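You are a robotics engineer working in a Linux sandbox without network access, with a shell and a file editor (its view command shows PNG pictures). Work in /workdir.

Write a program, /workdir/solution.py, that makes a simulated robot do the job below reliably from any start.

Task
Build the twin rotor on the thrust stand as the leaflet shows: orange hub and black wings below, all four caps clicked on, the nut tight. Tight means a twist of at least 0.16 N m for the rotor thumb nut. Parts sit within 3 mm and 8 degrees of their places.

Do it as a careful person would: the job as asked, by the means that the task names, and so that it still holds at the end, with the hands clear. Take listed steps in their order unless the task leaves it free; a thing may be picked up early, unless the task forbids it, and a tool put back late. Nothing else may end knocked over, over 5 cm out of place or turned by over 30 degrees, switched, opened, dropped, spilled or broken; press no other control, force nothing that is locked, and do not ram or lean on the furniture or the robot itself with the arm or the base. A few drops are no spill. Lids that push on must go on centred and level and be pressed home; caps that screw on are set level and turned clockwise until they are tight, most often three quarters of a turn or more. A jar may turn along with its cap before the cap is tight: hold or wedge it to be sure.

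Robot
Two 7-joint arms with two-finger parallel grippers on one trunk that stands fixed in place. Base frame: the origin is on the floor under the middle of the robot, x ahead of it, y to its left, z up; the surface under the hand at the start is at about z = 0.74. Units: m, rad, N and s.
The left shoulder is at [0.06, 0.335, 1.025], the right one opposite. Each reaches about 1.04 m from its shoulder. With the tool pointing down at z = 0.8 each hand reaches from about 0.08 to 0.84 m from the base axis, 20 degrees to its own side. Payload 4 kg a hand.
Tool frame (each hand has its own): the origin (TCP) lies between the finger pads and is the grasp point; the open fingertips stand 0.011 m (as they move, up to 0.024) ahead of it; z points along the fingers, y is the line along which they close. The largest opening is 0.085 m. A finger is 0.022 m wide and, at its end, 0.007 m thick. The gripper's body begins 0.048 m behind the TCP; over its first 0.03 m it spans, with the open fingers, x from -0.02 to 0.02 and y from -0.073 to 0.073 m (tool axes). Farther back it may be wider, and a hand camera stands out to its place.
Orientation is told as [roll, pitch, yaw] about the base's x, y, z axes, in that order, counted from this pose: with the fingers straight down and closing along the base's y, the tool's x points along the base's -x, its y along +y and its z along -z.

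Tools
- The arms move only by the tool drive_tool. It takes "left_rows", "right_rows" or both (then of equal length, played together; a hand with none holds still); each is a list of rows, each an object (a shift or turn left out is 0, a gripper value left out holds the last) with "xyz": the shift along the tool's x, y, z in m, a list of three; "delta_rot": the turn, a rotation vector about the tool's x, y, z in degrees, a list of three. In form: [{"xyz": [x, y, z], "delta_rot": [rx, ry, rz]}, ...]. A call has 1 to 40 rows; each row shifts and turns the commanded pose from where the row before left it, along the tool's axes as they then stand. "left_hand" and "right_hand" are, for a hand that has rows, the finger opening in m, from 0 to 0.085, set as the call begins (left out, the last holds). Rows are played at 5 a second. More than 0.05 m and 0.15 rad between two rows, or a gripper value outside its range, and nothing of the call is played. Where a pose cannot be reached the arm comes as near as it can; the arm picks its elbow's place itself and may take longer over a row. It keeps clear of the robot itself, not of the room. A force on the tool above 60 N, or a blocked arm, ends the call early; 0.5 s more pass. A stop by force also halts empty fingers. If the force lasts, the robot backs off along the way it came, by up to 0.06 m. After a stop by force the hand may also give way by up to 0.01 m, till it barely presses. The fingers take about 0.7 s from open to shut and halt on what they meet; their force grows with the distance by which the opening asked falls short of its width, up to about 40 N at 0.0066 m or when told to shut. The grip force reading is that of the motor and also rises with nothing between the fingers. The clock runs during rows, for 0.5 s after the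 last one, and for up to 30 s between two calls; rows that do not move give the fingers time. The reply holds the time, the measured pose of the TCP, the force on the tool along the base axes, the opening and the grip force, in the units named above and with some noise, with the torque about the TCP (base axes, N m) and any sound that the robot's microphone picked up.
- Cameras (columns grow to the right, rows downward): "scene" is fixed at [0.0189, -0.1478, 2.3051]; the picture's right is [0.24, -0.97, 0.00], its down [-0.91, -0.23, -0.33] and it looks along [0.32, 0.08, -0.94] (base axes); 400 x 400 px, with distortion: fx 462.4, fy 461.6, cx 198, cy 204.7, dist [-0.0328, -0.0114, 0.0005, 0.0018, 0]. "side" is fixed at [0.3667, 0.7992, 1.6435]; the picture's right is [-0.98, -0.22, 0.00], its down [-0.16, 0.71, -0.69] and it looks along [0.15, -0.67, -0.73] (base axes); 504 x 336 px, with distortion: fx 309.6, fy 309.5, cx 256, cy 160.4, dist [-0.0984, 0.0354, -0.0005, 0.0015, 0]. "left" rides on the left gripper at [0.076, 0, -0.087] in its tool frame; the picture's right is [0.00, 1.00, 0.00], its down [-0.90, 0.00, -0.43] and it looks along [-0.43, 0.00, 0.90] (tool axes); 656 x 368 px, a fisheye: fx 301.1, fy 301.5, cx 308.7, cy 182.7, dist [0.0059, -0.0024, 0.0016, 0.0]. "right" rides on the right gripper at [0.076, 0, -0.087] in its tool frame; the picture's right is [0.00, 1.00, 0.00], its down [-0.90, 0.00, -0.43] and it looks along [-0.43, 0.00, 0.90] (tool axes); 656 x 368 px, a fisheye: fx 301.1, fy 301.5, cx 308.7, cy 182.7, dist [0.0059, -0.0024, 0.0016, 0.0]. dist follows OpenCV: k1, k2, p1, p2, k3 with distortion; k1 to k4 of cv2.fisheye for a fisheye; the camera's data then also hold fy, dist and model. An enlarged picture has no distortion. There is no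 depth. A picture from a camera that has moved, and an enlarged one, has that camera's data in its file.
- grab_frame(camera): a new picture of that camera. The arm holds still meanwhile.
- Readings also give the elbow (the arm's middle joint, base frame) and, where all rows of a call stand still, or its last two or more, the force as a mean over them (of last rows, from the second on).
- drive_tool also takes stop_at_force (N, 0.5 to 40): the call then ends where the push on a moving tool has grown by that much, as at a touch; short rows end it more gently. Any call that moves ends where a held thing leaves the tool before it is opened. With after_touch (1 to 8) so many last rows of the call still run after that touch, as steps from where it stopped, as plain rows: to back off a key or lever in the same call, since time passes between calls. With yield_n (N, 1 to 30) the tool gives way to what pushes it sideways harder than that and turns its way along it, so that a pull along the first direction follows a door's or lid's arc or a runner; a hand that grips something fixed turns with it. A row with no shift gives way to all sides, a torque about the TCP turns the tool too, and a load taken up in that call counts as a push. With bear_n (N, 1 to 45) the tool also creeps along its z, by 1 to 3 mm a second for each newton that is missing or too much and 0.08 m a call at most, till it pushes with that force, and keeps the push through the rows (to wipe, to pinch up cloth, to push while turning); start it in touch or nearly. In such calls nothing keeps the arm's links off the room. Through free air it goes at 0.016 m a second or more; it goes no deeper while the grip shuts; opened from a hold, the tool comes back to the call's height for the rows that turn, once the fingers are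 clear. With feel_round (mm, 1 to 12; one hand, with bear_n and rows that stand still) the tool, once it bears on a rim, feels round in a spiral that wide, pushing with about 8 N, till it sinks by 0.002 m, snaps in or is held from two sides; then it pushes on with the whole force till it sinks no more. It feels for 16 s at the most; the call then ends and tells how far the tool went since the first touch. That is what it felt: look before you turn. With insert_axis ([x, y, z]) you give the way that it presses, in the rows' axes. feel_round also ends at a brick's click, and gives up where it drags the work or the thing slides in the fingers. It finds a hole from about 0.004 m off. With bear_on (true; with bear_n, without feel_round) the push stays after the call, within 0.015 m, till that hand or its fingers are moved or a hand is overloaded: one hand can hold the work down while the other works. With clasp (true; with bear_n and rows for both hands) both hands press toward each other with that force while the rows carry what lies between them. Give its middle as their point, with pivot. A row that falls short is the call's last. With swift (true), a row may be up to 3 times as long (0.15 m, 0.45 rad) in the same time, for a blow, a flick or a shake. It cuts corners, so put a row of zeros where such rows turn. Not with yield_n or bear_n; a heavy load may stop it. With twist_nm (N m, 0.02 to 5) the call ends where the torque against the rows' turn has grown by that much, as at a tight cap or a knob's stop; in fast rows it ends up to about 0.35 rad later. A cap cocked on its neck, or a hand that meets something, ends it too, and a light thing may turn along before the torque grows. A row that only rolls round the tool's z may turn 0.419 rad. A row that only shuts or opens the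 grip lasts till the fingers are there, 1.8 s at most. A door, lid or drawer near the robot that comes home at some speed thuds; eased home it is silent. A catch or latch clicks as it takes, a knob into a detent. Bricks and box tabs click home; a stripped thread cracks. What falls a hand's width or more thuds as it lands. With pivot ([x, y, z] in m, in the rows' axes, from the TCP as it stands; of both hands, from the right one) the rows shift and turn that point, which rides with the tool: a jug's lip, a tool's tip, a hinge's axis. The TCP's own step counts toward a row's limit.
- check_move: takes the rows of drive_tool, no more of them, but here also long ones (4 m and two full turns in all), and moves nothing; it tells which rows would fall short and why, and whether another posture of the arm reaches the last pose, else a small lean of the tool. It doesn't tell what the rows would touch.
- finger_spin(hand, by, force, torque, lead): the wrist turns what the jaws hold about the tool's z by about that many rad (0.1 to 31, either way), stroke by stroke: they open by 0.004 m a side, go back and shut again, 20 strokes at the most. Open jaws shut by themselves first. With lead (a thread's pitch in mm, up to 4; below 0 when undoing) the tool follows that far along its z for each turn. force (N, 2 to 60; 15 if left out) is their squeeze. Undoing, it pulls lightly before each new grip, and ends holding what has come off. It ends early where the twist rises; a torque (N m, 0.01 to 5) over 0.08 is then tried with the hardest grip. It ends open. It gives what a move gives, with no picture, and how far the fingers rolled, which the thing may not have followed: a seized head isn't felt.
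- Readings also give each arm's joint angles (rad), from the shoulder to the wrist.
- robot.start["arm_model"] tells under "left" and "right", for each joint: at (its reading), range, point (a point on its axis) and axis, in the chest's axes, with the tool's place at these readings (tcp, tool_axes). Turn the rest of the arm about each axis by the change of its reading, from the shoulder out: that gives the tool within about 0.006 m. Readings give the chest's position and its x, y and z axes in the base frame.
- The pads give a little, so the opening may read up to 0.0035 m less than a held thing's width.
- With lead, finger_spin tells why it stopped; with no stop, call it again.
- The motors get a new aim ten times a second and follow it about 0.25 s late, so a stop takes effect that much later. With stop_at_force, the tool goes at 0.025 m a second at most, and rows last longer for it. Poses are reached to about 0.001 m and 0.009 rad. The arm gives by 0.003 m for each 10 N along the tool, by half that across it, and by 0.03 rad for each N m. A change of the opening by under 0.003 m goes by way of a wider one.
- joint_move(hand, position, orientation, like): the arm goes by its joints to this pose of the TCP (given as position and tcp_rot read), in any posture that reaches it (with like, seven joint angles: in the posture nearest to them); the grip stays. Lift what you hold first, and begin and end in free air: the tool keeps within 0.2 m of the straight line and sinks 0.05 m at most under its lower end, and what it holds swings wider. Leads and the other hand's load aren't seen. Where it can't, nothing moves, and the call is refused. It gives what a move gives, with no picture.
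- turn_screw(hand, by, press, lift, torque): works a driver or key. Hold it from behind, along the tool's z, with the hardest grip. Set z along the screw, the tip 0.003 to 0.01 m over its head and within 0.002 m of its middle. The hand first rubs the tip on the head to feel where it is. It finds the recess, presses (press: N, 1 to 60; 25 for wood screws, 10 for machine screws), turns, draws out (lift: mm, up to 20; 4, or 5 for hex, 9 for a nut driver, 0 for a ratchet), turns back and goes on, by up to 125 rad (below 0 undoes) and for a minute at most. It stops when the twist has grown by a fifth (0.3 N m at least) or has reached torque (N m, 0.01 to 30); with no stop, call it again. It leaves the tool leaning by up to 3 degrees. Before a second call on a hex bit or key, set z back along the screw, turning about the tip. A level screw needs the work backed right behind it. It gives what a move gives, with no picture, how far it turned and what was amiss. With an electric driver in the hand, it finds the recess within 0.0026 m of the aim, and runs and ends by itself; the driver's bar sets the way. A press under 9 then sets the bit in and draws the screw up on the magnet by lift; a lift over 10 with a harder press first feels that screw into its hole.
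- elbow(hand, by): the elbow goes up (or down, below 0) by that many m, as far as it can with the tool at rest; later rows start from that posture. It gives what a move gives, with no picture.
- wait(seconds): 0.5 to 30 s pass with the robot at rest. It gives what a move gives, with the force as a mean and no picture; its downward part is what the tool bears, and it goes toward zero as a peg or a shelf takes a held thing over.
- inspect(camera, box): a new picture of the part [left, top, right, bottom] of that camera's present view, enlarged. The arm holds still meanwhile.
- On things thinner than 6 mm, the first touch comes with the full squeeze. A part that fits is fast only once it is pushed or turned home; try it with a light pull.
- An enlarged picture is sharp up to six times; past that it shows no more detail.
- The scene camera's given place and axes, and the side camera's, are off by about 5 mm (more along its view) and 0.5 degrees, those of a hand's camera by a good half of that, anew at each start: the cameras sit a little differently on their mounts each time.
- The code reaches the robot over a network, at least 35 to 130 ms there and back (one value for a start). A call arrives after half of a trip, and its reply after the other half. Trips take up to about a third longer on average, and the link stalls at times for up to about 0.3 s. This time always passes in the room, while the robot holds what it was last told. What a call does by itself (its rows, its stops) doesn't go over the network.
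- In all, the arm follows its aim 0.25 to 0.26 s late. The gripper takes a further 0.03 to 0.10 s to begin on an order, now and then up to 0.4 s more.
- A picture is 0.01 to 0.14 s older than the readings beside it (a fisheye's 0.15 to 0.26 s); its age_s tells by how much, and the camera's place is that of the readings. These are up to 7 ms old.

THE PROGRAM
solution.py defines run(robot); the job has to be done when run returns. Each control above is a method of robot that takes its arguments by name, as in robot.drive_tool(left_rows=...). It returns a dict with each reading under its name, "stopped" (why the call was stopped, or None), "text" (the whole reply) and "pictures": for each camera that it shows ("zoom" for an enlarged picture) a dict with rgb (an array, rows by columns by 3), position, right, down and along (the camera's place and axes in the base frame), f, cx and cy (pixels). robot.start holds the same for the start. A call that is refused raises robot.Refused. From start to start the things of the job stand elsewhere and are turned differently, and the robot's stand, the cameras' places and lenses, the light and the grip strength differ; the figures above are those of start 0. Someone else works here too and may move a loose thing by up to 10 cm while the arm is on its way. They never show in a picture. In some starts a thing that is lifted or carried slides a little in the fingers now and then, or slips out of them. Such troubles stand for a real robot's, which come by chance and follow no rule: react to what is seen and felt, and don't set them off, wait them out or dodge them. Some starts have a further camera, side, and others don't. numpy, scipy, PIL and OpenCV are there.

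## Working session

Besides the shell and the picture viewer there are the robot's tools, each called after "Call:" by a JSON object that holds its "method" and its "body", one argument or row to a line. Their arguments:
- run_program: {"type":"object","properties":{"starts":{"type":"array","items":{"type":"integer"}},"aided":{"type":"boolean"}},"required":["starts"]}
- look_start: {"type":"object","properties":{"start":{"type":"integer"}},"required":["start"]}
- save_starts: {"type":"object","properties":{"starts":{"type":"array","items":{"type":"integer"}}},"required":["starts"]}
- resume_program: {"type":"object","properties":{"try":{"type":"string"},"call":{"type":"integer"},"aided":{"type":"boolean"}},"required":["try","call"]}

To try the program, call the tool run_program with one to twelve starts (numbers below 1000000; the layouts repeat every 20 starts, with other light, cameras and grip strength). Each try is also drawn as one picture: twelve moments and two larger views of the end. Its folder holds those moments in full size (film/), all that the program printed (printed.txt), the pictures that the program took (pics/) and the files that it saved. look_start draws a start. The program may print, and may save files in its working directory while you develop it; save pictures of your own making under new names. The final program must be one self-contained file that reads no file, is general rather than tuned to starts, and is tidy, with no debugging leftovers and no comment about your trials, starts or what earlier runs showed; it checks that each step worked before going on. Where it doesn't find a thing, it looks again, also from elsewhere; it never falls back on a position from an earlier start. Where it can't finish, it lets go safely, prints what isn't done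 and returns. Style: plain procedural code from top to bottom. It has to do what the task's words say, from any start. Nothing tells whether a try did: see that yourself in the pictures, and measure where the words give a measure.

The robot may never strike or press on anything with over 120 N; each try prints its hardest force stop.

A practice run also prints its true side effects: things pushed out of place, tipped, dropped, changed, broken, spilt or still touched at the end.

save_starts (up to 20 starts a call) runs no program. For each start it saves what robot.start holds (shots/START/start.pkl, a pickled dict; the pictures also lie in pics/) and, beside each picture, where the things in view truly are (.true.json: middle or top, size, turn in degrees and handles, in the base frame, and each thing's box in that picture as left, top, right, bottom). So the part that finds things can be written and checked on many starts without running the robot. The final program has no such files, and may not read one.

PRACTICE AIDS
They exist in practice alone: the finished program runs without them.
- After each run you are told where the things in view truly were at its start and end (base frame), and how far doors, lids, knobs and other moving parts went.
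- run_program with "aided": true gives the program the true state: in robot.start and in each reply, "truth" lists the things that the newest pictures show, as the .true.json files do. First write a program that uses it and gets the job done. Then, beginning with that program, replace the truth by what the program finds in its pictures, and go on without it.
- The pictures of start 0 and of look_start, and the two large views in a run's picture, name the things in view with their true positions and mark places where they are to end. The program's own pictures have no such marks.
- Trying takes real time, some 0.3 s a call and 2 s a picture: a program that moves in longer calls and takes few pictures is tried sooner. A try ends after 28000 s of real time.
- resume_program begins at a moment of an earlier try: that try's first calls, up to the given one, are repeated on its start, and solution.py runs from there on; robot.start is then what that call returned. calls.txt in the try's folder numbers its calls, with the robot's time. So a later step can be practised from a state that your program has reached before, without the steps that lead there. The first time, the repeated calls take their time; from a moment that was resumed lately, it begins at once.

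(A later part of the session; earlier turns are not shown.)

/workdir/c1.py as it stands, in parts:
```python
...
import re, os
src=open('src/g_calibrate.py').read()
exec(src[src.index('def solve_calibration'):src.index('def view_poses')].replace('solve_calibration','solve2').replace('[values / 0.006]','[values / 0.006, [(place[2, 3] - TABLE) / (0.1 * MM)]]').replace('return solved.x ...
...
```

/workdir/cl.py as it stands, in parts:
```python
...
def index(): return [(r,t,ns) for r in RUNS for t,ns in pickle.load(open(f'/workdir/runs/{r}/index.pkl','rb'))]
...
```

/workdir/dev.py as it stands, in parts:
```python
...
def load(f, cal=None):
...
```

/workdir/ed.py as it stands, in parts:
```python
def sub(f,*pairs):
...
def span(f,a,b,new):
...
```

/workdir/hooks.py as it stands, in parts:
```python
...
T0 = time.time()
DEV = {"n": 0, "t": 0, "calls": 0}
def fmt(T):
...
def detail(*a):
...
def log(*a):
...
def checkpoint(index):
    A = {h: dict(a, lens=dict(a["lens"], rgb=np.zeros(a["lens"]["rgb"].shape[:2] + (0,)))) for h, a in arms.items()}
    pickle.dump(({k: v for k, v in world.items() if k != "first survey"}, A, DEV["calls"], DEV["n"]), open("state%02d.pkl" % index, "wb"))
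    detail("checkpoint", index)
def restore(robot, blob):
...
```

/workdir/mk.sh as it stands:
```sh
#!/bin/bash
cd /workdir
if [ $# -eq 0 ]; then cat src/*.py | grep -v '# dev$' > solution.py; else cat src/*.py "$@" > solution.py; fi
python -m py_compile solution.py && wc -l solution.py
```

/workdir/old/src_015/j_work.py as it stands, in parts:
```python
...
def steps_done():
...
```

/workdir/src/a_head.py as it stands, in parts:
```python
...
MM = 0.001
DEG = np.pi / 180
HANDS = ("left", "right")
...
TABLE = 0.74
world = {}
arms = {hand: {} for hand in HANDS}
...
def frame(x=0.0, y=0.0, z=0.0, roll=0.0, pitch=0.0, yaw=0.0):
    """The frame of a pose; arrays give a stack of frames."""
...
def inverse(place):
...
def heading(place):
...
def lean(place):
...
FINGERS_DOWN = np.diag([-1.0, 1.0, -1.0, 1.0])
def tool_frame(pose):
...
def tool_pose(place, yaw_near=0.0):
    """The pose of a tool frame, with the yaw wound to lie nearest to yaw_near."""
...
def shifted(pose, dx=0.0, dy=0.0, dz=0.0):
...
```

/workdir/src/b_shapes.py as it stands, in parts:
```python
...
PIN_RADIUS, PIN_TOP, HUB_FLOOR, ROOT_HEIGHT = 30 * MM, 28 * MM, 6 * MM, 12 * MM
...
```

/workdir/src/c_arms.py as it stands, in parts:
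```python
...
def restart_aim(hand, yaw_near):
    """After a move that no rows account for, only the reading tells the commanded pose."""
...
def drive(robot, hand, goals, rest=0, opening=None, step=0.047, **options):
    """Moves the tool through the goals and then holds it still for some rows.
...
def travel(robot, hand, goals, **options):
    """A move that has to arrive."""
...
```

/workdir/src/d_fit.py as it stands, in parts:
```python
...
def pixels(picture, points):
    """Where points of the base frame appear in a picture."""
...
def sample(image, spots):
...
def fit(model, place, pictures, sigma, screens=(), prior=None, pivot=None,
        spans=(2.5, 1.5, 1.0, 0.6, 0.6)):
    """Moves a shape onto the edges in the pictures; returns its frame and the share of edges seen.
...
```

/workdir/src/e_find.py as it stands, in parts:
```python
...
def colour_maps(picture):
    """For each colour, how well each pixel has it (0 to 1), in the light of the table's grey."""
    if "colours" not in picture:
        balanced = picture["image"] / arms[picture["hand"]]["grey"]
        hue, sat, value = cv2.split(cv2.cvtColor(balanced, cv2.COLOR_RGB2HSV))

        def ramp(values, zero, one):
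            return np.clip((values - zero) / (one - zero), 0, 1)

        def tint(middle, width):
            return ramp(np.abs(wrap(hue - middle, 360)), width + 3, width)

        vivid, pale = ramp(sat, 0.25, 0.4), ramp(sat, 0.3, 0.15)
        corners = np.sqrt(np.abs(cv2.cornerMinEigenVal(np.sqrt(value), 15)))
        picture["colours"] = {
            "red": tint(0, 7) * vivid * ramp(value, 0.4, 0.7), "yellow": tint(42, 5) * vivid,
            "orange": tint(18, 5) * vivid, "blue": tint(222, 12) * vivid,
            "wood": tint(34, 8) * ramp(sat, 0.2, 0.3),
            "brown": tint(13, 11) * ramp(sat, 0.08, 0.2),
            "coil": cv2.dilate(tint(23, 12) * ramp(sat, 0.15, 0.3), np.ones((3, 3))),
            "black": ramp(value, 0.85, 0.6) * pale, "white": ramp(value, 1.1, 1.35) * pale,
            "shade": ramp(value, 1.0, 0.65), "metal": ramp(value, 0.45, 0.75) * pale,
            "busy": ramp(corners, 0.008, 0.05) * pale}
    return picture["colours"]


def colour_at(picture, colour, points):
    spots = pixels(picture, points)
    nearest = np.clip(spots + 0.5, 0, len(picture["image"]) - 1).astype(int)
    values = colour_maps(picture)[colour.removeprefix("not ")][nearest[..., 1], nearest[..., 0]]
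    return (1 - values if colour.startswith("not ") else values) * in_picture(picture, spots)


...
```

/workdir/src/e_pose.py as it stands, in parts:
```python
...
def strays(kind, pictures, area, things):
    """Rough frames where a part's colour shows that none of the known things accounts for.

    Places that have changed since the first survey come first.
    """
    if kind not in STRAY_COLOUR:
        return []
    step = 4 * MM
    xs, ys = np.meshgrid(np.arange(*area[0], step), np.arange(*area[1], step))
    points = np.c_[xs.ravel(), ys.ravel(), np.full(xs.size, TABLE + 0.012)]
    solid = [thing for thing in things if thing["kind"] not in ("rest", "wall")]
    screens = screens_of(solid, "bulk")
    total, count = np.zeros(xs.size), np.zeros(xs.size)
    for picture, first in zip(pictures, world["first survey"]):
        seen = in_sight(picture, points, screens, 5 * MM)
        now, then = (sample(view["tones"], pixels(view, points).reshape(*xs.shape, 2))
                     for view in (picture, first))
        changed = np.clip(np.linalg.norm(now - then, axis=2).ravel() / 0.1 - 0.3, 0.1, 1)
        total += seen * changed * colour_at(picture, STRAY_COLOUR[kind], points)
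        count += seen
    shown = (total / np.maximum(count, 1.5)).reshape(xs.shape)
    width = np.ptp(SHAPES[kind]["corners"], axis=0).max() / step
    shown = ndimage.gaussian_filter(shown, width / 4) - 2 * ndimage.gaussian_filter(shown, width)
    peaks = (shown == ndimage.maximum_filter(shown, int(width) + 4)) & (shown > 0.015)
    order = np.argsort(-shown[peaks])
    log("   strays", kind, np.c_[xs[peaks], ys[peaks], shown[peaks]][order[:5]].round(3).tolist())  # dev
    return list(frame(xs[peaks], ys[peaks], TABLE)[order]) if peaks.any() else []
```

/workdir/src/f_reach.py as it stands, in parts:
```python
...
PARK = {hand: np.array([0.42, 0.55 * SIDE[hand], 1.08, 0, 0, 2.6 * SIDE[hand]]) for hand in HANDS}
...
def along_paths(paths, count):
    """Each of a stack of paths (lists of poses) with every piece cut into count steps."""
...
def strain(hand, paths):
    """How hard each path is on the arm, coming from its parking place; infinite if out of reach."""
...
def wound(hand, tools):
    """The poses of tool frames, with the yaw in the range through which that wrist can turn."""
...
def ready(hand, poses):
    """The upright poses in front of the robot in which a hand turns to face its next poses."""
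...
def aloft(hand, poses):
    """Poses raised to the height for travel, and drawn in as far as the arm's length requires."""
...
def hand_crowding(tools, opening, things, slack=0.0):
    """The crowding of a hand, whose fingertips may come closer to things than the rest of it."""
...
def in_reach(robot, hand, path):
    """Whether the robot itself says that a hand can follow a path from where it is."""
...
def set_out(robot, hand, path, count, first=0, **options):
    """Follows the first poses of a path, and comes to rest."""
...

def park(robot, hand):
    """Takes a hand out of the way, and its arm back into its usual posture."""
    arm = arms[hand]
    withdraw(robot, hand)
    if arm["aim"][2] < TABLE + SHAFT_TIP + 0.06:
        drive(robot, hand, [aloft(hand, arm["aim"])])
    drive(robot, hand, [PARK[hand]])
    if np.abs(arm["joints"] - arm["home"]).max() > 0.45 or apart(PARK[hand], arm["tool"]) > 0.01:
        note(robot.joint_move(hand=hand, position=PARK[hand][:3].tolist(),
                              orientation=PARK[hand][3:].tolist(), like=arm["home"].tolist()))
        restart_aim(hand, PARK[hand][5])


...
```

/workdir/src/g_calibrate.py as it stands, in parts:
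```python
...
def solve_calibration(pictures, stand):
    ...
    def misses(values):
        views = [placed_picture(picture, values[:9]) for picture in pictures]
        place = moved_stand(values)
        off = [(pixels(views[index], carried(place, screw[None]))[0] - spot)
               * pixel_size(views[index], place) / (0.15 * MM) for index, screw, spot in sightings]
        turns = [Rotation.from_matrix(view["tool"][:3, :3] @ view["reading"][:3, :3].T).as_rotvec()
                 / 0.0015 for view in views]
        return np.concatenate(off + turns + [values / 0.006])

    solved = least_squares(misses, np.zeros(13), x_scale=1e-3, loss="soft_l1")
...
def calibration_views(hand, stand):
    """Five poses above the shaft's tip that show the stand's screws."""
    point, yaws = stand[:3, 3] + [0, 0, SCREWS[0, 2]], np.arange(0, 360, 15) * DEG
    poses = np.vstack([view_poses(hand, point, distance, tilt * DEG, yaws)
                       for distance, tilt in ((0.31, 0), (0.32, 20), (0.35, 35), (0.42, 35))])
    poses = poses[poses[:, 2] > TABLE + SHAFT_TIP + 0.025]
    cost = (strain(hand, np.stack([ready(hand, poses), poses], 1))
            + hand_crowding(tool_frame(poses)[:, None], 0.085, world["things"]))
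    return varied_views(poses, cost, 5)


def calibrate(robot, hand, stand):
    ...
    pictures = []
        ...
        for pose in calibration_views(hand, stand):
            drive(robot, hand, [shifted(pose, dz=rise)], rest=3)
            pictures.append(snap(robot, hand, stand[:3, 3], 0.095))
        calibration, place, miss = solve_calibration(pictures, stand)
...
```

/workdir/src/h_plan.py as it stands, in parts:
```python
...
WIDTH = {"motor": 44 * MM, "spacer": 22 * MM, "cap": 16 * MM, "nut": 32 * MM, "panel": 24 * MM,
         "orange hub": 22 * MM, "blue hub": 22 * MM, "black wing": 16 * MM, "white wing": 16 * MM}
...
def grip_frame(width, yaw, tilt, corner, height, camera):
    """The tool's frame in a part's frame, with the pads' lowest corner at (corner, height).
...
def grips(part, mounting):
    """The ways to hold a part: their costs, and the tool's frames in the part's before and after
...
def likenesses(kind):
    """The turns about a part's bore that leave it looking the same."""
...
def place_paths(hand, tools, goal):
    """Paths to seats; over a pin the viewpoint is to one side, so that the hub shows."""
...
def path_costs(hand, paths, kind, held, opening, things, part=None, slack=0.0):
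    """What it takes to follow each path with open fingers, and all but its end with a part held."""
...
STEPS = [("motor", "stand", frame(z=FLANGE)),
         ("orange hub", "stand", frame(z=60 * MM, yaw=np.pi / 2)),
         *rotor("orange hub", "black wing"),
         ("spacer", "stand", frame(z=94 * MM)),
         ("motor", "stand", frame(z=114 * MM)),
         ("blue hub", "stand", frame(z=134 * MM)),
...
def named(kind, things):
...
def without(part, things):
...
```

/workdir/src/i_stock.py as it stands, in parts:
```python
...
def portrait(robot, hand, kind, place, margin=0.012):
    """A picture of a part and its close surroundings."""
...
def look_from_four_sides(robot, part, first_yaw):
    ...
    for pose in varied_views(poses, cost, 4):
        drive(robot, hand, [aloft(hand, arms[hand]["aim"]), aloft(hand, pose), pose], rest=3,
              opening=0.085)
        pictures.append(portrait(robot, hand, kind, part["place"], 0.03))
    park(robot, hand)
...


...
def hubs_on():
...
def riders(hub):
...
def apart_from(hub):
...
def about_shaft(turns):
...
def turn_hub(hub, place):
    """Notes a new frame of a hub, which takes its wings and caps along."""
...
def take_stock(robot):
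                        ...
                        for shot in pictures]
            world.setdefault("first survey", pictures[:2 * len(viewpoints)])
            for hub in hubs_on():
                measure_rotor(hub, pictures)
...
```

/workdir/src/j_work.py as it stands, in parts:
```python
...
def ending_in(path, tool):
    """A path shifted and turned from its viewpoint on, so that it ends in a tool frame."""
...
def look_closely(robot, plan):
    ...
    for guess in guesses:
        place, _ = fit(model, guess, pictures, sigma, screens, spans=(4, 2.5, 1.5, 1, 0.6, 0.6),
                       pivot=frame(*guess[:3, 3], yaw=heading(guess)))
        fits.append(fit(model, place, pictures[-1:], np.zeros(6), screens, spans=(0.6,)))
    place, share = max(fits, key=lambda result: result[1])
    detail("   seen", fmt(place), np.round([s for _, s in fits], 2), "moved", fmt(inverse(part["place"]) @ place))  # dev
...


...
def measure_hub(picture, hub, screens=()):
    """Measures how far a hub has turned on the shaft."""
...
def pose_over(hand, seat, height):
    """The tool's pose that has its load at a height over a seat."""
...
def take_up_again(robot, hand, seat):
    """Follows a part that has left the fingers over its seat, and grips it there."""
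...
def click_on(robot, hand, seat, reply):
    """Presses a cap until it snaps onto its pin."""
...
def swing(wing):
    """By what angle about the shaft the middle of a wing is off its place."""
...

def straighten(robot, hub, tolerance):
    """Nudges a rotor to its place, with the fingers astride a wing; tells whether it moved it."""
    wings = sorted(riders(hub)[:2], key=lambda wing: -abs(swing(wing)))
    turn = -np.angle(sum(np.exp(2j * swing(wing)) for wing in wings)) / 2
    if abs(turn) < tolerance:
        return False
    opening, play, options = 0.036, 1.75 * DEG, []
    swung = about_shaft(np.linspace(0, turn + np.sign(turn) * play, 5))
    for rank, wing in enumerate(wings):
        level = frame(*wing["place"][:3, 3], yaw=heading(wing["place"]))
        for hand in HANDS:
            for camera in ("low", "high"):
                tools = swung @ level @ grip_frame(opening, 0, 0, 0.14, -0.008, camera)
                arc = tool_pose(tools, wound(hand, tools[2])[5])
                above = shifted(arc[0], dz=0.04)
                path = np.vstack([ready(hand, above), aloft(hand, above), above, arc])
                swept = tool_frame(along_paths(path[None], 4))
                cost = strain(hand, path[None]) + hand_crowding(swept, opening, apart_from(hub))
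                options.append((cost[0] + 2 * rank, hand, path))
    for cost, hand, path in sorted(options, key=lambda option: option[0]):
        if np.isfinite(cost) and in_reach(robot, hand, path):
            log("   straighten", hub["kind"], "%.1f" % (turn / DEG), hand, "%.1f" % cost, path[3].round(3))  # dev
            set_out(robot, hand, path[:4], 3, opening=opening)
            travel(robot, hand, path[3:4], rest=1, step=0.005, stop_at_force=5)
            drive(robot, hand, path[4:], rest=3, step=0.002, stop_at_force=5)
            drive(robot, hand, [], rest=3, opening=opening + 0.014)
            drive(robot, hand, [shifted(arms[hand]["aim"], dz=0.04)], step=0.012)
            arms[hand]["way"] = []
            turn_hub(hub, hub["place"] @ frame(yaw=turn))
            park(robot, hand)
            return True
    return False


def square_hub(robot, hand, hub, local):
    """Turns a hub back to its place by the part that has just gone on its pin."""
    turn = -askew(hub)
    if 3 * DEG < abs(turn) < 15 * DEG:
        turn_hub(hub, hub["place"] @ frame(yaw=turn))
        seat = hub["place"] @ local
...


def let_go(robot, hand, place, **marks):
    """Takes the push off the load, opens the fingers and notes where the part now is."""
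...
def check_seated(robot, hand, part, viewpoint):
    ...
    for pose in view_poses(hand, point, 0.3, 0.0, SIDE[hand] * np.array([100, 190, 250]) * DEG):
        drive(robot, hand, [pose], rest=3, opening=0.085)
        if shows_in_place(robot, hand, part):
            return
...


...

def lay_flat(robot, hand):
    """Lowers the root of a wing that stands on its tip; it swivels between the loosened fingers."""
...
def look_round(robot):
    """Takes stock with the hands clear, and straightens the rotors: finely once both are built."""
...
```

```bash
cd /workdir && grep -h "^heard" runs/*/replies.txt | sort | uniq -c; grep -l "heard.*pop" runs/*/replies.txt; ls runs | wc -l; cat src/h_plan.py
```

```text
      1 heard: pop
    104 heard: snap
     61 heard: thud
      5 heard: thud, thud
      1 heard: thud, thud, thud
runs/030_start23/replies.txt
72


# ---------------------------------------------------------------- choosing hand and grip

WIDTH = {"motor": 44 * MM, "spacer": 22 * MM, "cap": 16 * MM, "nut": 32 * MM, "panel": 24 * MM,
         "orange hub": 22 * MM, "blue hub": 22 * MM, "black wing": 16 * MM, "white wing": 16 * MM}
# How far above a part's foot the fingertips end.
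GRIP_HEIGHT = {"motor": 3 * MM, "spacer": 3 * MM, "cap": 2.5 * MM, "nut": 2.5 * MM,
               "panel": 5 * MM, "orange hub": 15 * MM, "blue hub": 15 * MM}
# Grips on a wing's root: cost, the hand's lean toward the tip and to the side (degrees), and the
# place of the pads' lowest corner (mm). Only the first group clears the walls of a hub.
HUB_GRIPS = [(0, 15, 0, 24, 4.4), (0.1, 25, 0, 22, 3.7), (0.4, 38, 0, 21, 2.6),
             (0.6, 0, 0, 14, 6.5), (0.9, -25, 0, 20, 3), (1.5, -15, 0, -6, 6.5)]
TABLE_GRIPS = [(0, 0, 0, 30, 3), (0.8, 0, 0, 4, 3), (0.8, 0, 8, 30, 4.6), (0.8, 0, -8, 30, 4.6),
               (1.2, 0, 0, 0.5, 3), (1.6, 0, 15, 30, 6.5), (1.6, 0, -15, 30, 6.5),
               (2.0, 0, 0, -2.5, 3)]


def width_of(part):
    """How far apart the fingers are on a part; a hub on its side is held by its two pins."""
    return 66 * MM if "hub" in part["kind"] and tip_of(part) else WIDTH[part["kind"]]


def grip_frame(width, yaw, tilt, corner, height, camera):
    """The tool's frame in a part's frame, with the pads' lowest corner at (corner, height).

    The hand leans toward the x axis, turned by yaw; its camera is on the "low" or "high" side.
    """
    tip = frame(yaw=yaw) @ frame(corner, 0, height, 0, tilt) @ frame(-11 * MM)
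    turn = frame(yaw=np.pi * (camera == "low")) @ FINGERS_DOWN
    return tip @ turn @ frame(z=-tip_reach(width))


def upright_grips(kind, camera, mounting):
    options, width = [], WIDTH[kind]
    if "wing" in kind:
        for cost, outward, roll, corner, height in HUB_GRIPS + TABLE_GRIPS * (not mounting):
            yaw, tips = np.pi * (outward < 0), frame(z=height * MM)
            hold = grip_frame(width, yaw, abs(outward) * DEG, np.cos(yaw) * corner * MM,
                              height * MM, camera)
            options.append((cost, tips @ frame(roll=roll * DEG) @ inverse(tips) @ hold, hold))
        return options
    tilts = [0] if mounting and kind == "nut" else [0, 15, 25, 38, 50]
    for tilt in np.array(tilts[camera == "high":]) * DEG:
        corner = max(4, 11 - 12 * np.sin(tilt)) * MM
        for yaw in np.array([0, 25, -25, 40, -40] if "hub" in kind else [0]) * DEG:
            hold = grip_frame(width, yaw, tilt, corner, GRIP_HEIGHT[kind], camera)
            options.append((1.5 * tilt ** 2 + 0.5 * abs(yaw), hold, hold))
    return options


def tipped_grips(part, camera):
    """Grips that keep the pads off the face on which a part will lie after a quarter turn back."""
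    kind, options = part["kind"], []
    lying = resting(kind, tip_of(part))
    face = carried(lying, SHAPES[kind]["corners"])[:, 0].min()
    for tilt in np.array([0, 55] if "wing" in kind else [0, 30, 38, 45]) * DEG:
        corner = max(5 * MM, face + (15.5 if "hub" in kind else -1) * MM + 22 * MM * np.cos(tilt))
        height = 1.2 * MM
        if "wing" in kind:
            corner, height = lying[0, 3] - (16 if tilt else 8) * MM, 3 * MM
        hold = inverse(lying) @ grip_frame(width_of(part), 0, tilt, corner, height, camera)
        options.append((0.5 * tilt, hold, hold))
    return options


def grips(part, mounting):
    """The ways to hold a part: their costs, and the tool's frames in the part's before and after
    the fingers shut. These differ where the pads roll a wing to lie flat against them."""
    options = []
    for camera in ("low", "high"):
        options += (tipped_grips(part, camera) if tip_of(part)
                    else upright_grips(part["kind"], camera, mounting))
    return tuple(np.array(column) for column in zip(*options))


def likenesses(kind):
    """The turns about a part's bore that leave it looking the same."""
    return frame(yaw=np.arange(0, 2 * np.pi - 0.01, PERIOD[kind] or 15 * DEG))


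def paths_through(hand, viewpoints, above, poses):
    """A path has five poses: ready, aloft, a viewpoint, plumb above its end, and the end."""
    return np.stack([ready(hand, poses), aloft(hand, viewpoints), viewpoints, above, poses], 1)


def pick_paths(hand, tools):
    """Paths to parts, with a viewpoint that is drawn back along the fingers."""
    poses = wound(hand, tools)
    above = shifted(poses, dz=0.016)
    return paths_through(hand, backed(above, 0.05), above, poses)


def place_paths(hand, tools, goal):
    """Paths to seats; over a pin the viewpoint is to one side, so that the hub shows."""
    poses = wound(hand, tools)
    above = shifted(poses, dz=goal["rim"] + 0.008)
    across = tools[:, :2, 1]
    outward = (across * (poses[:, :2] - world["stand"][:2, 3])).sum(1, keepdims=True) > -0.005
    aside = np.where(outward, 1, -1) * across * 0.025 * ("hub" in goal["base"])
    return paths_through(hand, shifted(above, *aside.T), above, shifted(poses, dz=0.002))


def path_costs(hand, paths, kind, held, opening, things, part=None, slack=0.0):
    """What it takes to follow each path with open fingers, and all but its end with a part held."""
    tools = tool_frame(along_paths(paths, 4))
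    others = [thing for thing in things if thing is not part]
    load = skin(SHAPES[kind]["bulk"], 0.008)
    cost = np.where(np.linalg.norm(wrist_offset(hand, paths[:, -1]), axis=1) < 0.78, 0.0, np.inf)
    for test in (lambda able: 2 * hand_crowding(tools[able, -1:], opening, things, slack),
                 lambda able: strain(hand, paths[able]),
                 lambda able: hand_crowding(tools[able], opening, things, slack),
                 lambda able: crowding(tools[able, :-4] @ held[able, None], load, others, -slack)):
        able = np.isfinite(cost)
        if able.any():
            cost[able] += test(able)
    return cost


def blindness(paths, part, things):
    """The share of a part that the camera would not see from the viewpoint of each path."""
    points = SHAPES[part["kind"]]["points"]
    points = carried(part["place"], points[::len(points) // 20])
    eyes = np.repeat((tool_frame(paths[:, 2]) @ MOUNT)[:, :3, 3], len(points), 0)
    points = np.tile(points, (len(paths), 1))
    unseen = np.zeros(len(points), bool)
    for thing in things:
        if thing.get("mounted"):
            back = inverse(thing["place"])
            unseen |= hidden(SHAPES[thing["kind"]]["bulk"], carried(back, points),
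                             carried(back, eyes), 0)
    return unseen.reshape(len(paths), -1).mean(1)


def plans(parts, goal, things):
    """Ways to bring one of some like parts to a goal, the easiest first.

    Parts near the stand are preferred, since the growing rotor makes them harder to reach.
    """
    if not parts:
        return []
    kind, width, found = goal["kind"], width_of(parts[0]), []
    efforts, grasps, holds = grips(parts[0], goal["base"] != "table")
    turns = likenesses(kind)
    landings = turns @ goal["landing"]
    opened = (turns @ grasps[:, None]).reshape(-1, 4, 4)
    shut = (landings @ holds[:, None]).reshape(-1, 4, 4)
    held = np.repeat(inverse(holds), len(turns), 0)
    for hand in HANDS:
        within = [part for part in parts if SIDE[hand] * part["place"][1, 3] > -0.28]
        if not within or SIDE[hand] * goal["seat"][1, 3] < -0.28:
            continue
        brings = place_paths(hand, goal["seat"] @ shut, goal)
        placing = path_costs(hand, brings, kind, held, width + 0.008, things)
        useful = np.repeat(np.isfinite(placing).reshape(len(holds), -1).any(1), len(turns))
        for part in within if useful.any() else []:
            fetches = pick_paths(hand, part["place"] @ opened)
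            picking = np.full(len(opened), np.inf)
            for opening, extra in ((width + 0.012, 0.0), (width + 0.006, 1.0)):
                if np.isinf(picking).all():
                    picking[useful] = extra + path_costs(hand, fetches[useful], kind, held[useful],
                                                         opening, things, part)
                    spread = opening
            picking += 5 * blindness(fetches, part, things)
            picking += 4 * min(gap(part["place"], world["stand"]), 0.3)
            for grip, effort in enumerate(efforts):
                own = np.arange(len(turns)) + grip * len(turns)
                swing = np.abs(fetches[own, None, -1, 5] - brings[own, -1, 5])
                total = effort + picking[own, None] + placing[own] + 0.1 * swing
                first, second = np.unravel_index(total.argmin(), total.shape)
                if np.isfinite(total.min()):
                    found.append({"cost": total.min(), "hand": hand, "grip": grip, "part": part,
                                  "goal": goal, "opening": spread, "hold": holds[grip],
                                  "grasp": turns[first] @ grasps[grip],
                                  "picked": turns[first], "fetch": fetches[own[first]],
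                                  "placed": landings[second], "bring": brings[own[second]]})
    return sorted(found, key=lambda plan: plan["cost"])


# ---------------------------------------------------------------- the leaflet's steps

def rotor(hub, wing):
    return [(kind, hub, frame(yaw=end) @ frame(PIN_RADIUS, 0, height))
            for kind, height in ((wing, HUB_FLOOR), ("cap", HUB_FLOOR + ROOT_HEIGHT))
            for end in (0, np.pi)]


# Each step: the part, what it goes on, and its seat in the frame of that.
STEPS = [("motor", "stand", frame(z=FLANGE)),
         ("orange hub", "stand", frame(z=60 * MM, yaw=np.pi / 2)),
         *rotor("orange hub", "black wing"),
         ("spacer", "stand", frame(z=94 * MM)),
         ("motor", "stand", frame(z=114 * MM)),
         ("blue hub", "stand", frame(z=134 * MM)),
         *rotor("blue hub", "white wing"),
         ("panel", "stand", frame(z=168 * MM)),
         ("nut", "stand", frame(z=SHOULDER))]


def named(kind, things):
    return next(thing for thing in things if thing["kind"] == kind)


def loose(kind, things):
    return [thing for thing in things if thing["kind"] == kind and not thing.get("mounted")]


def standing(kind, things):
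    return [part for part in loose(kind, things) if not tip_of(part)]


def without(part, things):
    return [thing for thing in things if thing is not part]


def step_goal(index, things):
    """Where the part of a step goes; rim is the height of the shaft's or pin's tip over that."""
    kind, base, local = STEPS[index]
    return {"kind": kind, "base": base, "local": local, "landing": np.eye(4),
            "seat": named(base, things)["place"] @ local,
            "rim": (SHAFT_TIP if base == "stand" else PIN_TOP) - local[2, 3]}


def table_goal(kind, seat, tip):
    return {"kind": kind, "base": "table", "seat": seat, "rim": 0.03, "tip": tip,
            "landing": resting(kind, tip)}


def finished_rotor():
    things = [{"kind": "stand", "place": world["stand"]}]
    for index, (kind, _, _) in enumerate(STEPS):
        things.append({"kind": kind, "place": step_goal(index, things)["seat"]})
    return things


def free_seats(part, tip):
    """Places on the table that are clear of all things and of the finished rotor, best first."""
    kind = part["kind"]
    taken = np.vstack([carried(thing["place"], skin(SHAPES[thing["kind"]]["bulk"], 0.02))[:, :2]
                       for thing in without(part, world["things"]) + finished_rotor()])
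    yaws = np.arange(0, PERIOD[kind] or 0.1, 45 * DEG)
    xs, ys, yaws = (values.ravel() for values in np.meshgrid(
        np.arange(0.25, 0.8, 0.02), np.arange(-0.55, 0.55, 0.02), yaws))
    seats = frame(xs, ys, TABLE, yaw=yaws)
    outlines = carried(seats @ resting(kind, tip), skin(SHAPES[kind]["bulk"], 0.04))[..., :2]
    clearance = KDTree(taken).query(outlines, distance_upper_bound=0.09)[0].min(1).clip(0, 0.09)
    worth = clearance - 0.15 * np.hypot(xs - 0.45, np.abs(ys) - 0.2)
    worth[(clearance < 0.03) | (world["table"].find_simplex(outlines) < 0).any(1)] = -np.inf
    chosen = []
    while np.isfinite(worth.max()) and len(chosen) < 24:
        best = worth.argmax()
        chosen.append(seats[best])
        worth[(gap(seats, seats[best]) < 0.12) & (yaws == yaws[best])] = -np.inf
    return chosen


def easy(options):
    return bool(options) and options[0]["cost"] < 7


def plans_aside(part, tip=0, suits=lambda moved: True):
    """Ways to put a part down elsewhere, tipped by some degrees, at a place that suits."""
    best = []
    for seat in free_seats(part, tip):
        goal = table_goal(part["kind"], seat, tip)
        options = plans([part], goal, world["things"])
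        if options and (not best or options[0]["cost"] < best[0]["cost"] - 0.5):
            best = options if suits(dict(part, place=seat @ goal["landing"])) else best
        if easy(best):
            break
    return best


def plans_nearer(part, goal, later):
    """Ways to put a part where it has an easy way to its goal, among the things by then."""
    return plans_aside(part, 0, lambda moved: easy(plans([moved], goal,
                                                         without(part, later) + [moved])))


def plans_righting(part):
    """Ways to turn a tipped part back by a quarter, or to lay it so that this can be done.

    A wing is turned further, till it stands on its tip with the right side up.
    """
    tip = tip_of(part)
    back = 45 if "wing" in part["kind"] else tip - 90
    options = plans_aside(part, back)
    if easy(options):
        return options
    return plans_aside(part, tip, lambda moved: easy(plans_aside(moved, back))) or options


def awkward_parts(first):
    """Rehearses the steps from one on; lists the hard parts, their goals and surroundings."""
    things, found = world["things"], []
    for index in range(first, len(STEPS)):
        goal = step_goal(index, things)
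        parts = standing(goal["kind"], things)
        options = plans(parts, goal, things)
        part = options[0]["part"] if options else next(iter(parts), None)
        if part and not easy(options):
            found.append((part, goal, things))
        things = without(part, things) + [{"kind": goal["kind"], "place": goal["seat"],
                                           "mounted": True}]
    return found


def next_plans(index):
    """Ways to do a step, or first to right a tipped part, or to set one aside that is hard to
    reach or that a wing would shut in."""
    things = world["things"]
    goal = step_goal(index, things)
    for part in things:
        if part["kind"] in TIPS and tip_of(part) and (righting := plans_righting(part)):
            return righting
    parts = standing(goal["kind"], things)
    first_wing = "wing" in goal["kind"] and "hub" in STEPS[index - 1][0]
    for part, its_goal, later in awkward_parts(index) if first_wing else []:
        if aside := plans_nearer(part, its_goal, later):
            return aside
    options = plans(parts, goal, things)
    for part in [] if easy(options) else parts:
        if aside := plans_nearer(part, goal, things):
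            return aside
    neighbours = [thing for kind in TIPS for thing in standing(kind, things)
                  if any(0 < gap(thing["place"], part["place"]) < 0.16 for part in parts)]
    for neighbour in [] if options else neighbours:
        if plans(parts, goal, without(neighbour, things)) and (aside := plans_aside(neighbour)):
            return aside
    return options
```

```bash
cd /workdir && cat ed.py && cat > e1.py <<'E'
from ed import *
sub('src/e_find.py',
 ('''        picture["colours"] = {
            "red"''','''        maps = {
            "red"'''),
 ('''            "busy": ramp(corners, 0.008, 0.05) * pale}
''','''            "busy": ramp(corners, 0.008, 0.05) * pale}
        picture["colours"] = {name: (255 * maps[name]).astype(np.uint8) for name in maps}
'''),
 ('"""For each colour, how well each pixel has it (0 to 1), in the light of the table\'s grey."""','"""For each colour, how well each pixel has it (0 to 255), in the light of the table\'s grey."""'),
 ('''    values = colour_maps(picture)[colour.removeprefix("not ")][nearest[..., 1], nearest[..., 0]]
''','''    shades = colour_maps(picture)[colour.removeprefix("not ")]
    values = shades[nearest[..., 1], nearest[..., 0]] / np.float32(255)
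'''))
sub('src/e_pose.py',
 ('''        now, then = (sample(view["tones"], pixels(view, points).reshape(*xs.shape, 2))
                     for view in (picture, first))
''','''        now, then = (np.sqrt(sample(view["image"], pixels(view, points).reshape(*xs.shape, 2))
                             / 255) for view in (picture, first))
'''))
sub('src/i_stock.py',
 ('''            world.setdefault("first survey", pictures[:2 * len(viewpoints)])
''','''            world.setdefault("first survey", [dict(shot, tones=None) for shot in pictures])
'''),
 ('''        drive(robot, hand, [aloft(hand, arms[hand]["aim"]), aloft(hand, pose), pose], rest=3,
              opening=0.085)
''','''        change_view(robot, hand, pose)
'''))
sub('src/f_reach.py',
 ('''def park(robot, hand):''','''def change_view(robot, hand, pose):
    """Goes from one viewpoint to another, and turns the open hand where it has room to."""
    start = arms[hand]["aim"]
    drive(robot, hand, [aloft(hand, start), ready(hand, start), ready(hand, pose),
                        aloft(hand, pose), pose], rest=3, opening=0.085)


def park(robot, hand):'''))
sub('src/g_calibrate.py',
 ('''            drive(robot, hand, [shifted(pose, dz=rise)], rest=3)
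''','''            change_view(robot, hand, shifted(pose, dz=rise))
'''),
 ('''        return np.concatenate(off + turns + [values / 0.006])
''','''        return np.concatenate(off + turns + [values / 0.006, [(place[2, 3] - TABLE) / (0.15 * MM)]])
'''),
 ('''    cost = (strain(hand, np.stack([ready(hand, poses), poses], 1))
''','''    cost = (strain(hand, np.stack([ready(hand, poses), aloft(hand, poses), poses], 1))
'''))
sub('src/j_work.py',
 ('''        place, _ = fit(model, guess, pictures, sigma, screens, spans=(4, 2.5, 1.5, 1, 0.6, 0.6),
                       pivot=frame(*guess[:3, 3], yaw=heading(guess)))
        fits.append(fit(model, place, pictures[-1:], np.zeros(6), screens, spans=(0.6,)))
''','''        level = frame(*guess[:3, 3], yaw=heading(guess))
        place, _ = fit(model, guess, pictures, sigma, screens, pivot=level,
                       spans=(4, 2.5, 1.5, 1, 0.6, 0.6))
        fits.append(fit(model, place, pictures[-1:], [0.5, 0.5, 0.1, 0, 0, 0], screens, pivot=level,
                        spans=(1.2, 0.6, 0.6)))
'''),
 ('''        drive(robot, hand, [pose], rest=3, opening=0.085)
        if shows_in_place''','''        drive(robot, hand, [pose], rest=3, opening=0.085)
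        if shows_in_place'''))
span('src/j_work.py','def straighten(','def square_hub(','''def straighten(robot, hub, tolerance):
    """Nudges a rotor to its place, with the fingers astride a wing; tells whether it moved it.

    The fingers come down wide open, as a touch on the blade would lever its cap off.
    """
    wings = sorted(riders(hub)[:2], key=lambda wing: -abs(swing(wing)))
    turn = -np.angle(sum(np.exp(2j * swing(wing)) for wing in wings)) / 2
    if abs(turn) < tolerance:
        return False
    wide, narrow, play, options = 0.06, 0.031, 1.5 * DEG, []
    swung = about_shaft(np.linspace(0, turn + np.sign(turn) * play, 5))
    for rank, wing in enumerate(wings):
        level = frame(*wing["place"][:3, 3], yaw=heading(wing["place"]))
        for hand in HANDS:
            for camera in ("low", "high"):
                tools = swung @ level @ grip_frame(narrow, 0, 0, 0.14, -0.008, camera)
                arc = tool_pose(tools, wound(hand, tools[2])[5])
                above = shifted(arc[0], dz=0.04)
                path = np.vstack([ready(hand, above), aloft(hand, above), above, arc])
                swept = tool_frame(along_paths(path[None], 4))
                cost = strain(hand, path[None]) + hand_crowding(swept, wide, apart_from(hub))
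                options.append((cost[0] + 2 * rank, hand, path))
    for cost, hand, path in sorted(options, key=lambda option: option[0]):
        if np.isfinite(cost) and in_reach(robot, hand, path):
            log("   straighten", hub["kind"], "%.1f" % (turn / DEG), hand, "%.1f" % cost, path[3].round(3))  # dev
            set_out(robot, hand, path[:4], 3, opening=wide)
            travel(robot, hand, path[3:4], rest=1, step=0.005, stop_at_force=3)
            drive(robot, hand, [], rest=2, opening=narrow)
            drive(robot, hand, path[4:], rest=3, step=0.002, stop_at_force=5)
            drive(robot, hand, [], rest=3, opening=wide)
            drive(robot, hand, [shifted(arms[hand]["aim"], dz=0.04)], step=0.012)
            arms[hand]["way"] = []
            turn_hub(hub, hub["place"] @ frame(yaw=turn))
            park(robot, hand)
            return True
    return False


''')
sub('src/j_work.py',
 ('''def lay_flat(robot, hand):''','''def press_again(robot, cap):
    """Grips a cap on its pin and presses it home once more."""
    hub, others = named(cap["base"], world["things"]), without(cap, world["things"])
    goal, options = {"base": cap["base"], "rim": PIN_TOP - HUB_FLOOR - ROOT_HEIGHT}, []
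    holds = (likenesses("cap") @ grips(cap, True)[2][:, None]).reshape(-1, 4, 4)
    for hand in HANDS:
        paths = place_paths(hand, cap["place"] @ holds, goal)
        costs = path_costs(hand, paths, "cap", inverse(holds), WIDTH["cap"] + 0.008, others)
        options += zip(costs + lean(holds @ FINGERS_DOWN), [hand] * len(holds), paths, holds)
    for cost, hand, path, hold in sorted(options, key=lambda option: option[0])[:6]:
        if np.isfinite(cost) and in_reach(robot, hand, path):
            log("   press again", fmt(cap["place"]), hand, "%.1f" % cost)  # dev
            set_out(robot, hand, path, 3, opening=0.05)
            measure_hub(portrait(robot, hand, hub["kind"], hub["place"]), hub)
            arms[hand]["load"] = {"part": cap, "held": inverse(hold)}
            try:
                travel(robot, hand, [pose_over(hand, cap["place"], goal["rim"] + 0.008)], step=0.012)
                click_on(robot, hand, cap["place"], take_up_again(robot, hand, cap["place"]))
            finally:
                world["things"] = others
                let_go(robot, hand, cap["place"])
            park(robot, hand)
            return
    print("Not done: a cap that may have come loose is out of reach")


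def lay_flat(robot, hand):'''))
E
python e1.py; grep -n "def riders" -A3 src/i_stock.py
```

```text
def sub(f,*pairs):
    f='/workdir/src/'+f
    s=open(f).read()
    for a,b in pairs:
        assert s.count(a)==1,(f,a,s.count(a))
        s=s.replace(a,b)
    open(f,'w').write(s)
def span(f,a,b,new):
    f='/workdir/src/'+f
    s=open(f).read(); i=s.index(a); j=s.index(b,i) if b else len(s)
    open(f,'w').write(s[:i]+new+s[j:])
157:def riders(hub):
158-    return [thing for thing in world["things"] if thing.get("base") == hub["kind"]]
159-
160-Traceback (most recent call last):
  File "/workdir/e1.py", line 2, in <module>
    sub('src/e_find.py',
    ~~~^^^^^^^^^^^^^^^^^
     ('''        picture["colours"] = {
     ^^^^^^^^^^^^^^^^^^^^^^^^^^^^^^^^^^
    ...<9 lines>...
        values = shades[nearest[..., 1], nearest[..., 0]] / np.float32(255)
        ^^^^^^^^^^^^^^^^^^^^^^^^^^^^^^^^^^^^^^^^^^^^^^^^^^^^^^^^^^^^^^^^^^^
    '''))
    ^^^^^
  File "/workdir/ed.py", line 3, in sub
    s=open(f).read()
      ~~~~^^^
FileNotFoundError: [Errno 2] No such file or directory: '/workdir/src/src/e_find.py'
```

```bash
cd /workdir && sed -i "s#'src/#'#" e1.py && python - <<'E'
s=open('/workdir/e1.py').read()
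a=s.index("            set_out(robot, hand, path, 3, opening=0.05)")
b=s.index("            park(robot, hand)\n            return\n    print")
s=s[:a]+'''            set_out(robot, hand, path, 3, opening=0.05)
            measure_hub(portrait(robot, hand, hub["kind"], hub["place"]), hub)
            path = ending_in(path, frame(z=0.002) @ cap["place"] @ hold)
            set_out(robot, hand, path, 4, first=2, step=0.012)
            world["things"], arms[hand]["load"] = others, {"part": cap, "held": inverse(hold)}
            try:
                click_on(robot, hand, cap["place"], take_up_again(robot, hand, cap["place"]))
            finally:
                let_go(robot, hand, cap["place"])
'''+s[b:]
s+='''
sub('j_work.py',
 ("""def lay_flat(robot, hand):""",\'\'\'def secure_caps(robot):
    """Presses all caps home if one has been heard to pop up; tells whether that was so."""
    if not world["popped"]:
        return False
    for cap in [thing for thing in world["things"] if thing["kind"] == "cap" and "base" in thing]:
        press_again(robot, cap)
    world["popped"] = False
    return True


def lay_flat(robot, hand):\'\'\'),
 ("""else 0.6) * DEG""","""else 0.8) * DEG"""),
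 ("""    for _ in range(4):
        if not any([straighten(robot, hub, tolerance) for hub in hubs_on()]):
            break
""","""    for _ in range(6):
        if not (secure_caps(robot) or any(straighten(robot, hub, tolerance) for hub in hubs_on())):
            break
"""),
 ("""    look_first = look_first or STEPS[index][0] == "panel"
""","""    look_first = look_first or world["popped"] or STEPS[index][0] == "panel"
"""),
 ("""    if steps_done() < len(STEPS):
        print""","""    if world["popped"]:
        print("Not done: a cap may have come loose")
    if steps_done() < len(STEPS):
        print"""))
sub('c_arms.py',
 (\'\'\'    """Keeps the readings of a reply."""
\'\'\',\'\'\'    """Keeps the readings of a reply, and whether a cap was heard to pop off its pin."""
    world["popped"] = world.get("popped") or "pop" in reply.get("text", "")
\'\'\'))
'''
open('/workdir/e1.py','w').write(s)
E
cp -r src old/src_030b; python e1.py && ./mk.sh hooks.py && python - <<'E'
import pickle
s=pickle.load(open('/workdir/shots/0/start.pkl','rb')); print(s.keys()); print('pop' in s.get('text',''))
E
grep -h "pop" runs/*/replies.txt | sort | uniq -c; cat stress.py | head -40
```

```text
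2366 solution.py
dict_keys(['stopped', 'text', 't', 'left_position', 'left_tcp_rot', 'left_ft_force', 'left_torque', 'left_width', 'left_grip_force', 'left_joint angles', 'left_elbow', 'right_position', 'right_tcp_rot', 'right_ft_force', 'right_torque', 'right_width', 'right_grip_force', 'right_joint angles', 'right_elbow', 'chest position', 'chest axes', 'pictures', 'arm_model'])
False
      1 heard: pop

_normal = run
def run(robot):
    if robot.start["t"] < 100:
        return _normal(robot)
    robot, s = resumed(robot)
    world["doubts"] = []
    try:
        pictures = survey(robot, VIEWPOINTS[0])
        find_things(pictures, [])
        for kind in ("motor", "orange hub", "blue hub", "spacer", "nut"):
            account_for(robot, kind, [], pictures)
        for _ in range(8):
            options = next((o for t in world["things"] if t["kind"] in TIPS and tip_of(t) and (o := plans_righting(t))), None)
            if not options: break
            log(options[0]["part"]["kind"], describe(options[0]))
            try:
                carry_out(robot, options[0])
            except Setback as e:
                log("SETBACK", e); clear_hands(robot)
    finally:
        print("steps %d" % steps_done(), "sim %.0f s, real %.0f s, %d pictures" % (DEV["t"], time.time() - T0, DEV["n"]))
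```

```bash
cd /workdir && python - <<'E'
from ed import *
sub('i_stock.py',('''            world.setdefault("first survey", [dict(shot, tones=None) for shot in pictures])
''','''            world.setdefault("first survey", [dict(shot, tones=None, colours=None)
                                              for shot in pictures])
'''))
s=open('/workdir/hooks.py').read()
s=s.replace('    detail("checkpoint", index)','    import resource; detail("checkpoint", index, "peak MB", resource.getrusage(resource.RUSAGE_SELF).ru_maxrss // 1024)')
open('/workdir/hooks.py','w').write(s)
E
cat > r1.py <<'E'

_normal = run
def run(robot):
    if robot.start["t"] < 100:
        return _normal(robot)
    robot = restore(robot, open("/workdir/runs/030_start23/state13.pkl", "rb").read())
    for h in HANDS: restart_aim(h, PARK[h][5])
    world["popped"] = True
    look_round(robot)
    checkpoint(13)
    print("steps %d" % steps_done(), "sim %.0f s, real %.0f s, %d pictures" % (DEV["t"], time.time() - T0, DEV["n"]))
E
./mk.sh hooks.py r1.py; sed -n 357,361p runs/030_start23/calls.txt
```

```text
2378 solution.py
357 822.3 s drive_tool
358 825.3 s drive_tool
359 827.5 s joint_move
360 830.2 s drive_tool
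361 830.3 s inspect
```

Call:
{"method": "resume_program", "body": {
  "try": "030_start23",
  "call": 359
}}

```text
start 23: the program ran to its end; ended at 1089 s after 135 calls; force stops 0; side effects: none; picture: runs/031_start23/film.png
truly, at the start (base frame, m): ring motor middle [0.347, 0.134, 0.75], turned 104.0 degrees; orange rotor hub middle [0.457, 0.247, 0.757], turned 88.0 degrees; black rotor wing middle [0.604, 0.284, 0.751], turned 121.0 degrees; black rotor wing middle [0.464, 0.493, 0.744], turned 159.0 degrees; spacer sleeve middle [0.457, 0.011, 0.75], turned -14.0 degrees; ring motor middle [0.48, 0.134, 0.75], turned 80.0 degrees; blue rotor hub middle [0.432, -0.32, 0.757], turned -30.0 degrees; white rotor wing middle [0.714, -0.052, 0.744], turned 98.0 degrees; white rotor wing middle [0.755, -0.296, 0.744], turned -134.0 degrees; solar panel middle [0.63, -0.114, 0.748], turned 1.0 degrees; pin cap middle [0.729, 0.092, 0.747], turned -137.0 degrees; pin cap middle [0.685, 0.406, 0.747], turned 92.0 degrees; pin cap middle [0.486, 0.056, 0.747], turned -86.0 degrees; pin cap middle [0.425, -0.2, 0.747], turned 90.0 degrees; rotor thumb nut middle [0.354, -0.214, 0.748], turned 30.0 degrees; wing rest middle [0.585, -0.255, 0.745], turned -90.0 degrees
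truly, at the end (base frame, m): ring motor middle [0.555, 0.02, 0.864], turned 107.0 degrees; orange rotor hub middle [0.555, 0.02, 0.817], turned 88.0 degrees; black rotor wing middle [0.555, 0.121, 0.811], turned 90.0 degrees; black rotor wing middle [0.554, -0.08, 0.811], turned -90.0 degrees; spacer sleeve middle [0.555, 0.02, 0.844], turned 4.0 degrees; ring motor middle [0.555, 0.02, 0.79], turned 80.0 degrees; blue rotor hub middle [0.555, 0.02, 0.891], turned 1.0 degrees; white rotor wing middle [0.656, 0.019, 0.885], turned -1.0 degrees; white rotor wing middle [0.455, 0.019, 0.885], turned -180.0 degrees; solar panel middle [0.63, -0.114, 0.748], turned 1.0 degrees; pin cap middle [0.554, -0.01, 0.825], turned -121.0 degrees; pin cap middle [0.525, 0.019, 0.899], turned 91.0 degrees; pin cap middle [0.556, 0.05, 0.825], turned -115.0 degrees; pin cap middle [0.585, 0.02, 0.899], turned 88.0 degrees; rotor thumb nut middle [0.354, -0.214, 0.748], turned 30.0 degrees
Not done: a cap that may have come loose is out of reach
Not done: a cap that may have come loose is out of reach
steps 13 sim 1089 s, real 1050 s, 108 pictures
```

```bash
cd /workdir; cut -c1-200 runs/031_start23/detail.txt; grep heard runs/031_start23/replies.txt
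```

```text
[864/761 c342 #76]    rotor orange hub was -5.0 turned by 3.7 [0.2  0.1  0.23 0.75 0.24 0.11]
[864/761 c342 #76]    swings [-1.4, -1.0]
[864/762 c342 #76]    rotor blue hub was 4.1 turned by -1.6 [0.2  0.18 0.22 0.85 0.2  0.14]
[864/762 c342 #76]    swings [2.2, -0.3]
[864/766 c342 #76] leaflet 0.70 [726. 345.]; rest 0.96 [583. 290.]; rest 0.84 [ 585. -254.]; panel 0.58 [ 629. -114.]; nut 0.94 [ 354. -213.]
[864/771 c343 #76]    press again [585.4 21.5 892.0 | 0.0 0.0 2.4] left 1.1
[877/777 c345 #77]    hub [-0.4 0.0 134.0 | 0.0 0.0 0.0] 0.75 63
[882/782 c348 #77]    lower to 1.0: [1.0 -0.5 1.1 | -0.0 -0.2 -0.1] [-0.2  0.3  0. ]  
[887/795 c350 #77]    lower to -12.0: [1.3 -0.7 0.6 | -0.2 -0.7 -0.1] [-1.3  1.4 14.8]  
[890/805 c351 #77]    lower to -21.0: [1.7 -1.6 -3.2 | -0.4 -0.6 -0.2] [-2.6  2.  22.5]  
[900/816 c356 #77]    press again [524.7 20.1 892.0 | -0.0 -0.0 179.9] right 0.9
[905/821 c358 #78]    hub [-0.3 -0.2 134.0 | 0.0 0.0 -1.3] 0.76 42
[910/826 c361 #78]    lower to 1.0: [1.1 0.3 1.2 | 0.2 -0.1 0.0] [-0.2 -1.   0.4]  
[916/844 c363 #78]    lower to -12.0: [-0.2 -0.3 -0.3 | -0.1 0.3 -0.0] [-3.7 -1.6 15.7]  heard: snap
[962/905 c390 #88]    rotor orange hub was -1.3 turned by -0.1 [0.2  0.06 0.25 0.78 0.24 0.11]
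[962/906 c390 #88]    swings [-1.6, -1.2]
[962/907 c390 #88]    rotor blue hub was -1.3 turned by -0.7 [0.19 0.18 0.24 0.84 0.16 0.13]
[962/907 c390 #88]    swings [-1.8, -4.6]
[962/911 c390 #88] leaflet 0.70 [726. 345.]; rest 0.95 [583. 290.]; rest 0.80 [ 585. -254.]; panel 0.58 [ 630. -114.]; nut 0.93 [ 354. -213.]
[962/915 c391 #88]    straighten orange hub 1.4 left 0.1 [ 0.56  0.18  0.82  0.   -0.    4.69]
[1027/983 c421 #98]    rotor orange hub was -0.0 turned by -0.0 [0.19 0.07 0.2  0.77 0.25 0.09]
[1027/983 c421 #98]    swings [-0.3, -0.7]
[1027/984 c421 #98]    rotor blue hub was -2.0 turned by 0.7 [0.2  0.18 0.2  0.85 0.19 0.15]
[1027/984 c421 #98]    swings [-1.2, -1.0]
[1027/988 c421 #98] leaflet 0.70 [726. 345.]; rest 0.95 [583. 290.]; rest 0.83 [ 584. -254.]; panel 0.69 [ 629. -114.]; nut 0.94 [ 354. -213.]
[1027/992 c422 #98]    straighten blue hub 1.1 right 2.1 [ 0.4   0.02  0.9   0.   -0.   -3.18]
[1089/1045 c453 #108]    rotor orange hub was -0.1 turned by 0.1 [0.08 0.05 0.22 0.76 0.23 0.09]
[1089/1046 c453 #108]    swings [-0.3, -0.6]
[1089/1047 c453 #108]    rotor blue hub was -0.3 turned by -0.2 [0.18 0.17 0.18 0.81 0.19 0.14]
[1089/1047 c453 #108]    swings [-0.3, 0.7]
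[1089/1050 c453 #108] leaflet 0.70 [726. 345.]; rest 0.95 [583. 290.]; rest 0.84 [ 585. -254.]; panel 0.64 [ 629. -114.]; nut 0.94 [ 354. -213.]
[1089/1050 c453 #108] checkpoint 13 peak MB 273
heard: snap
```

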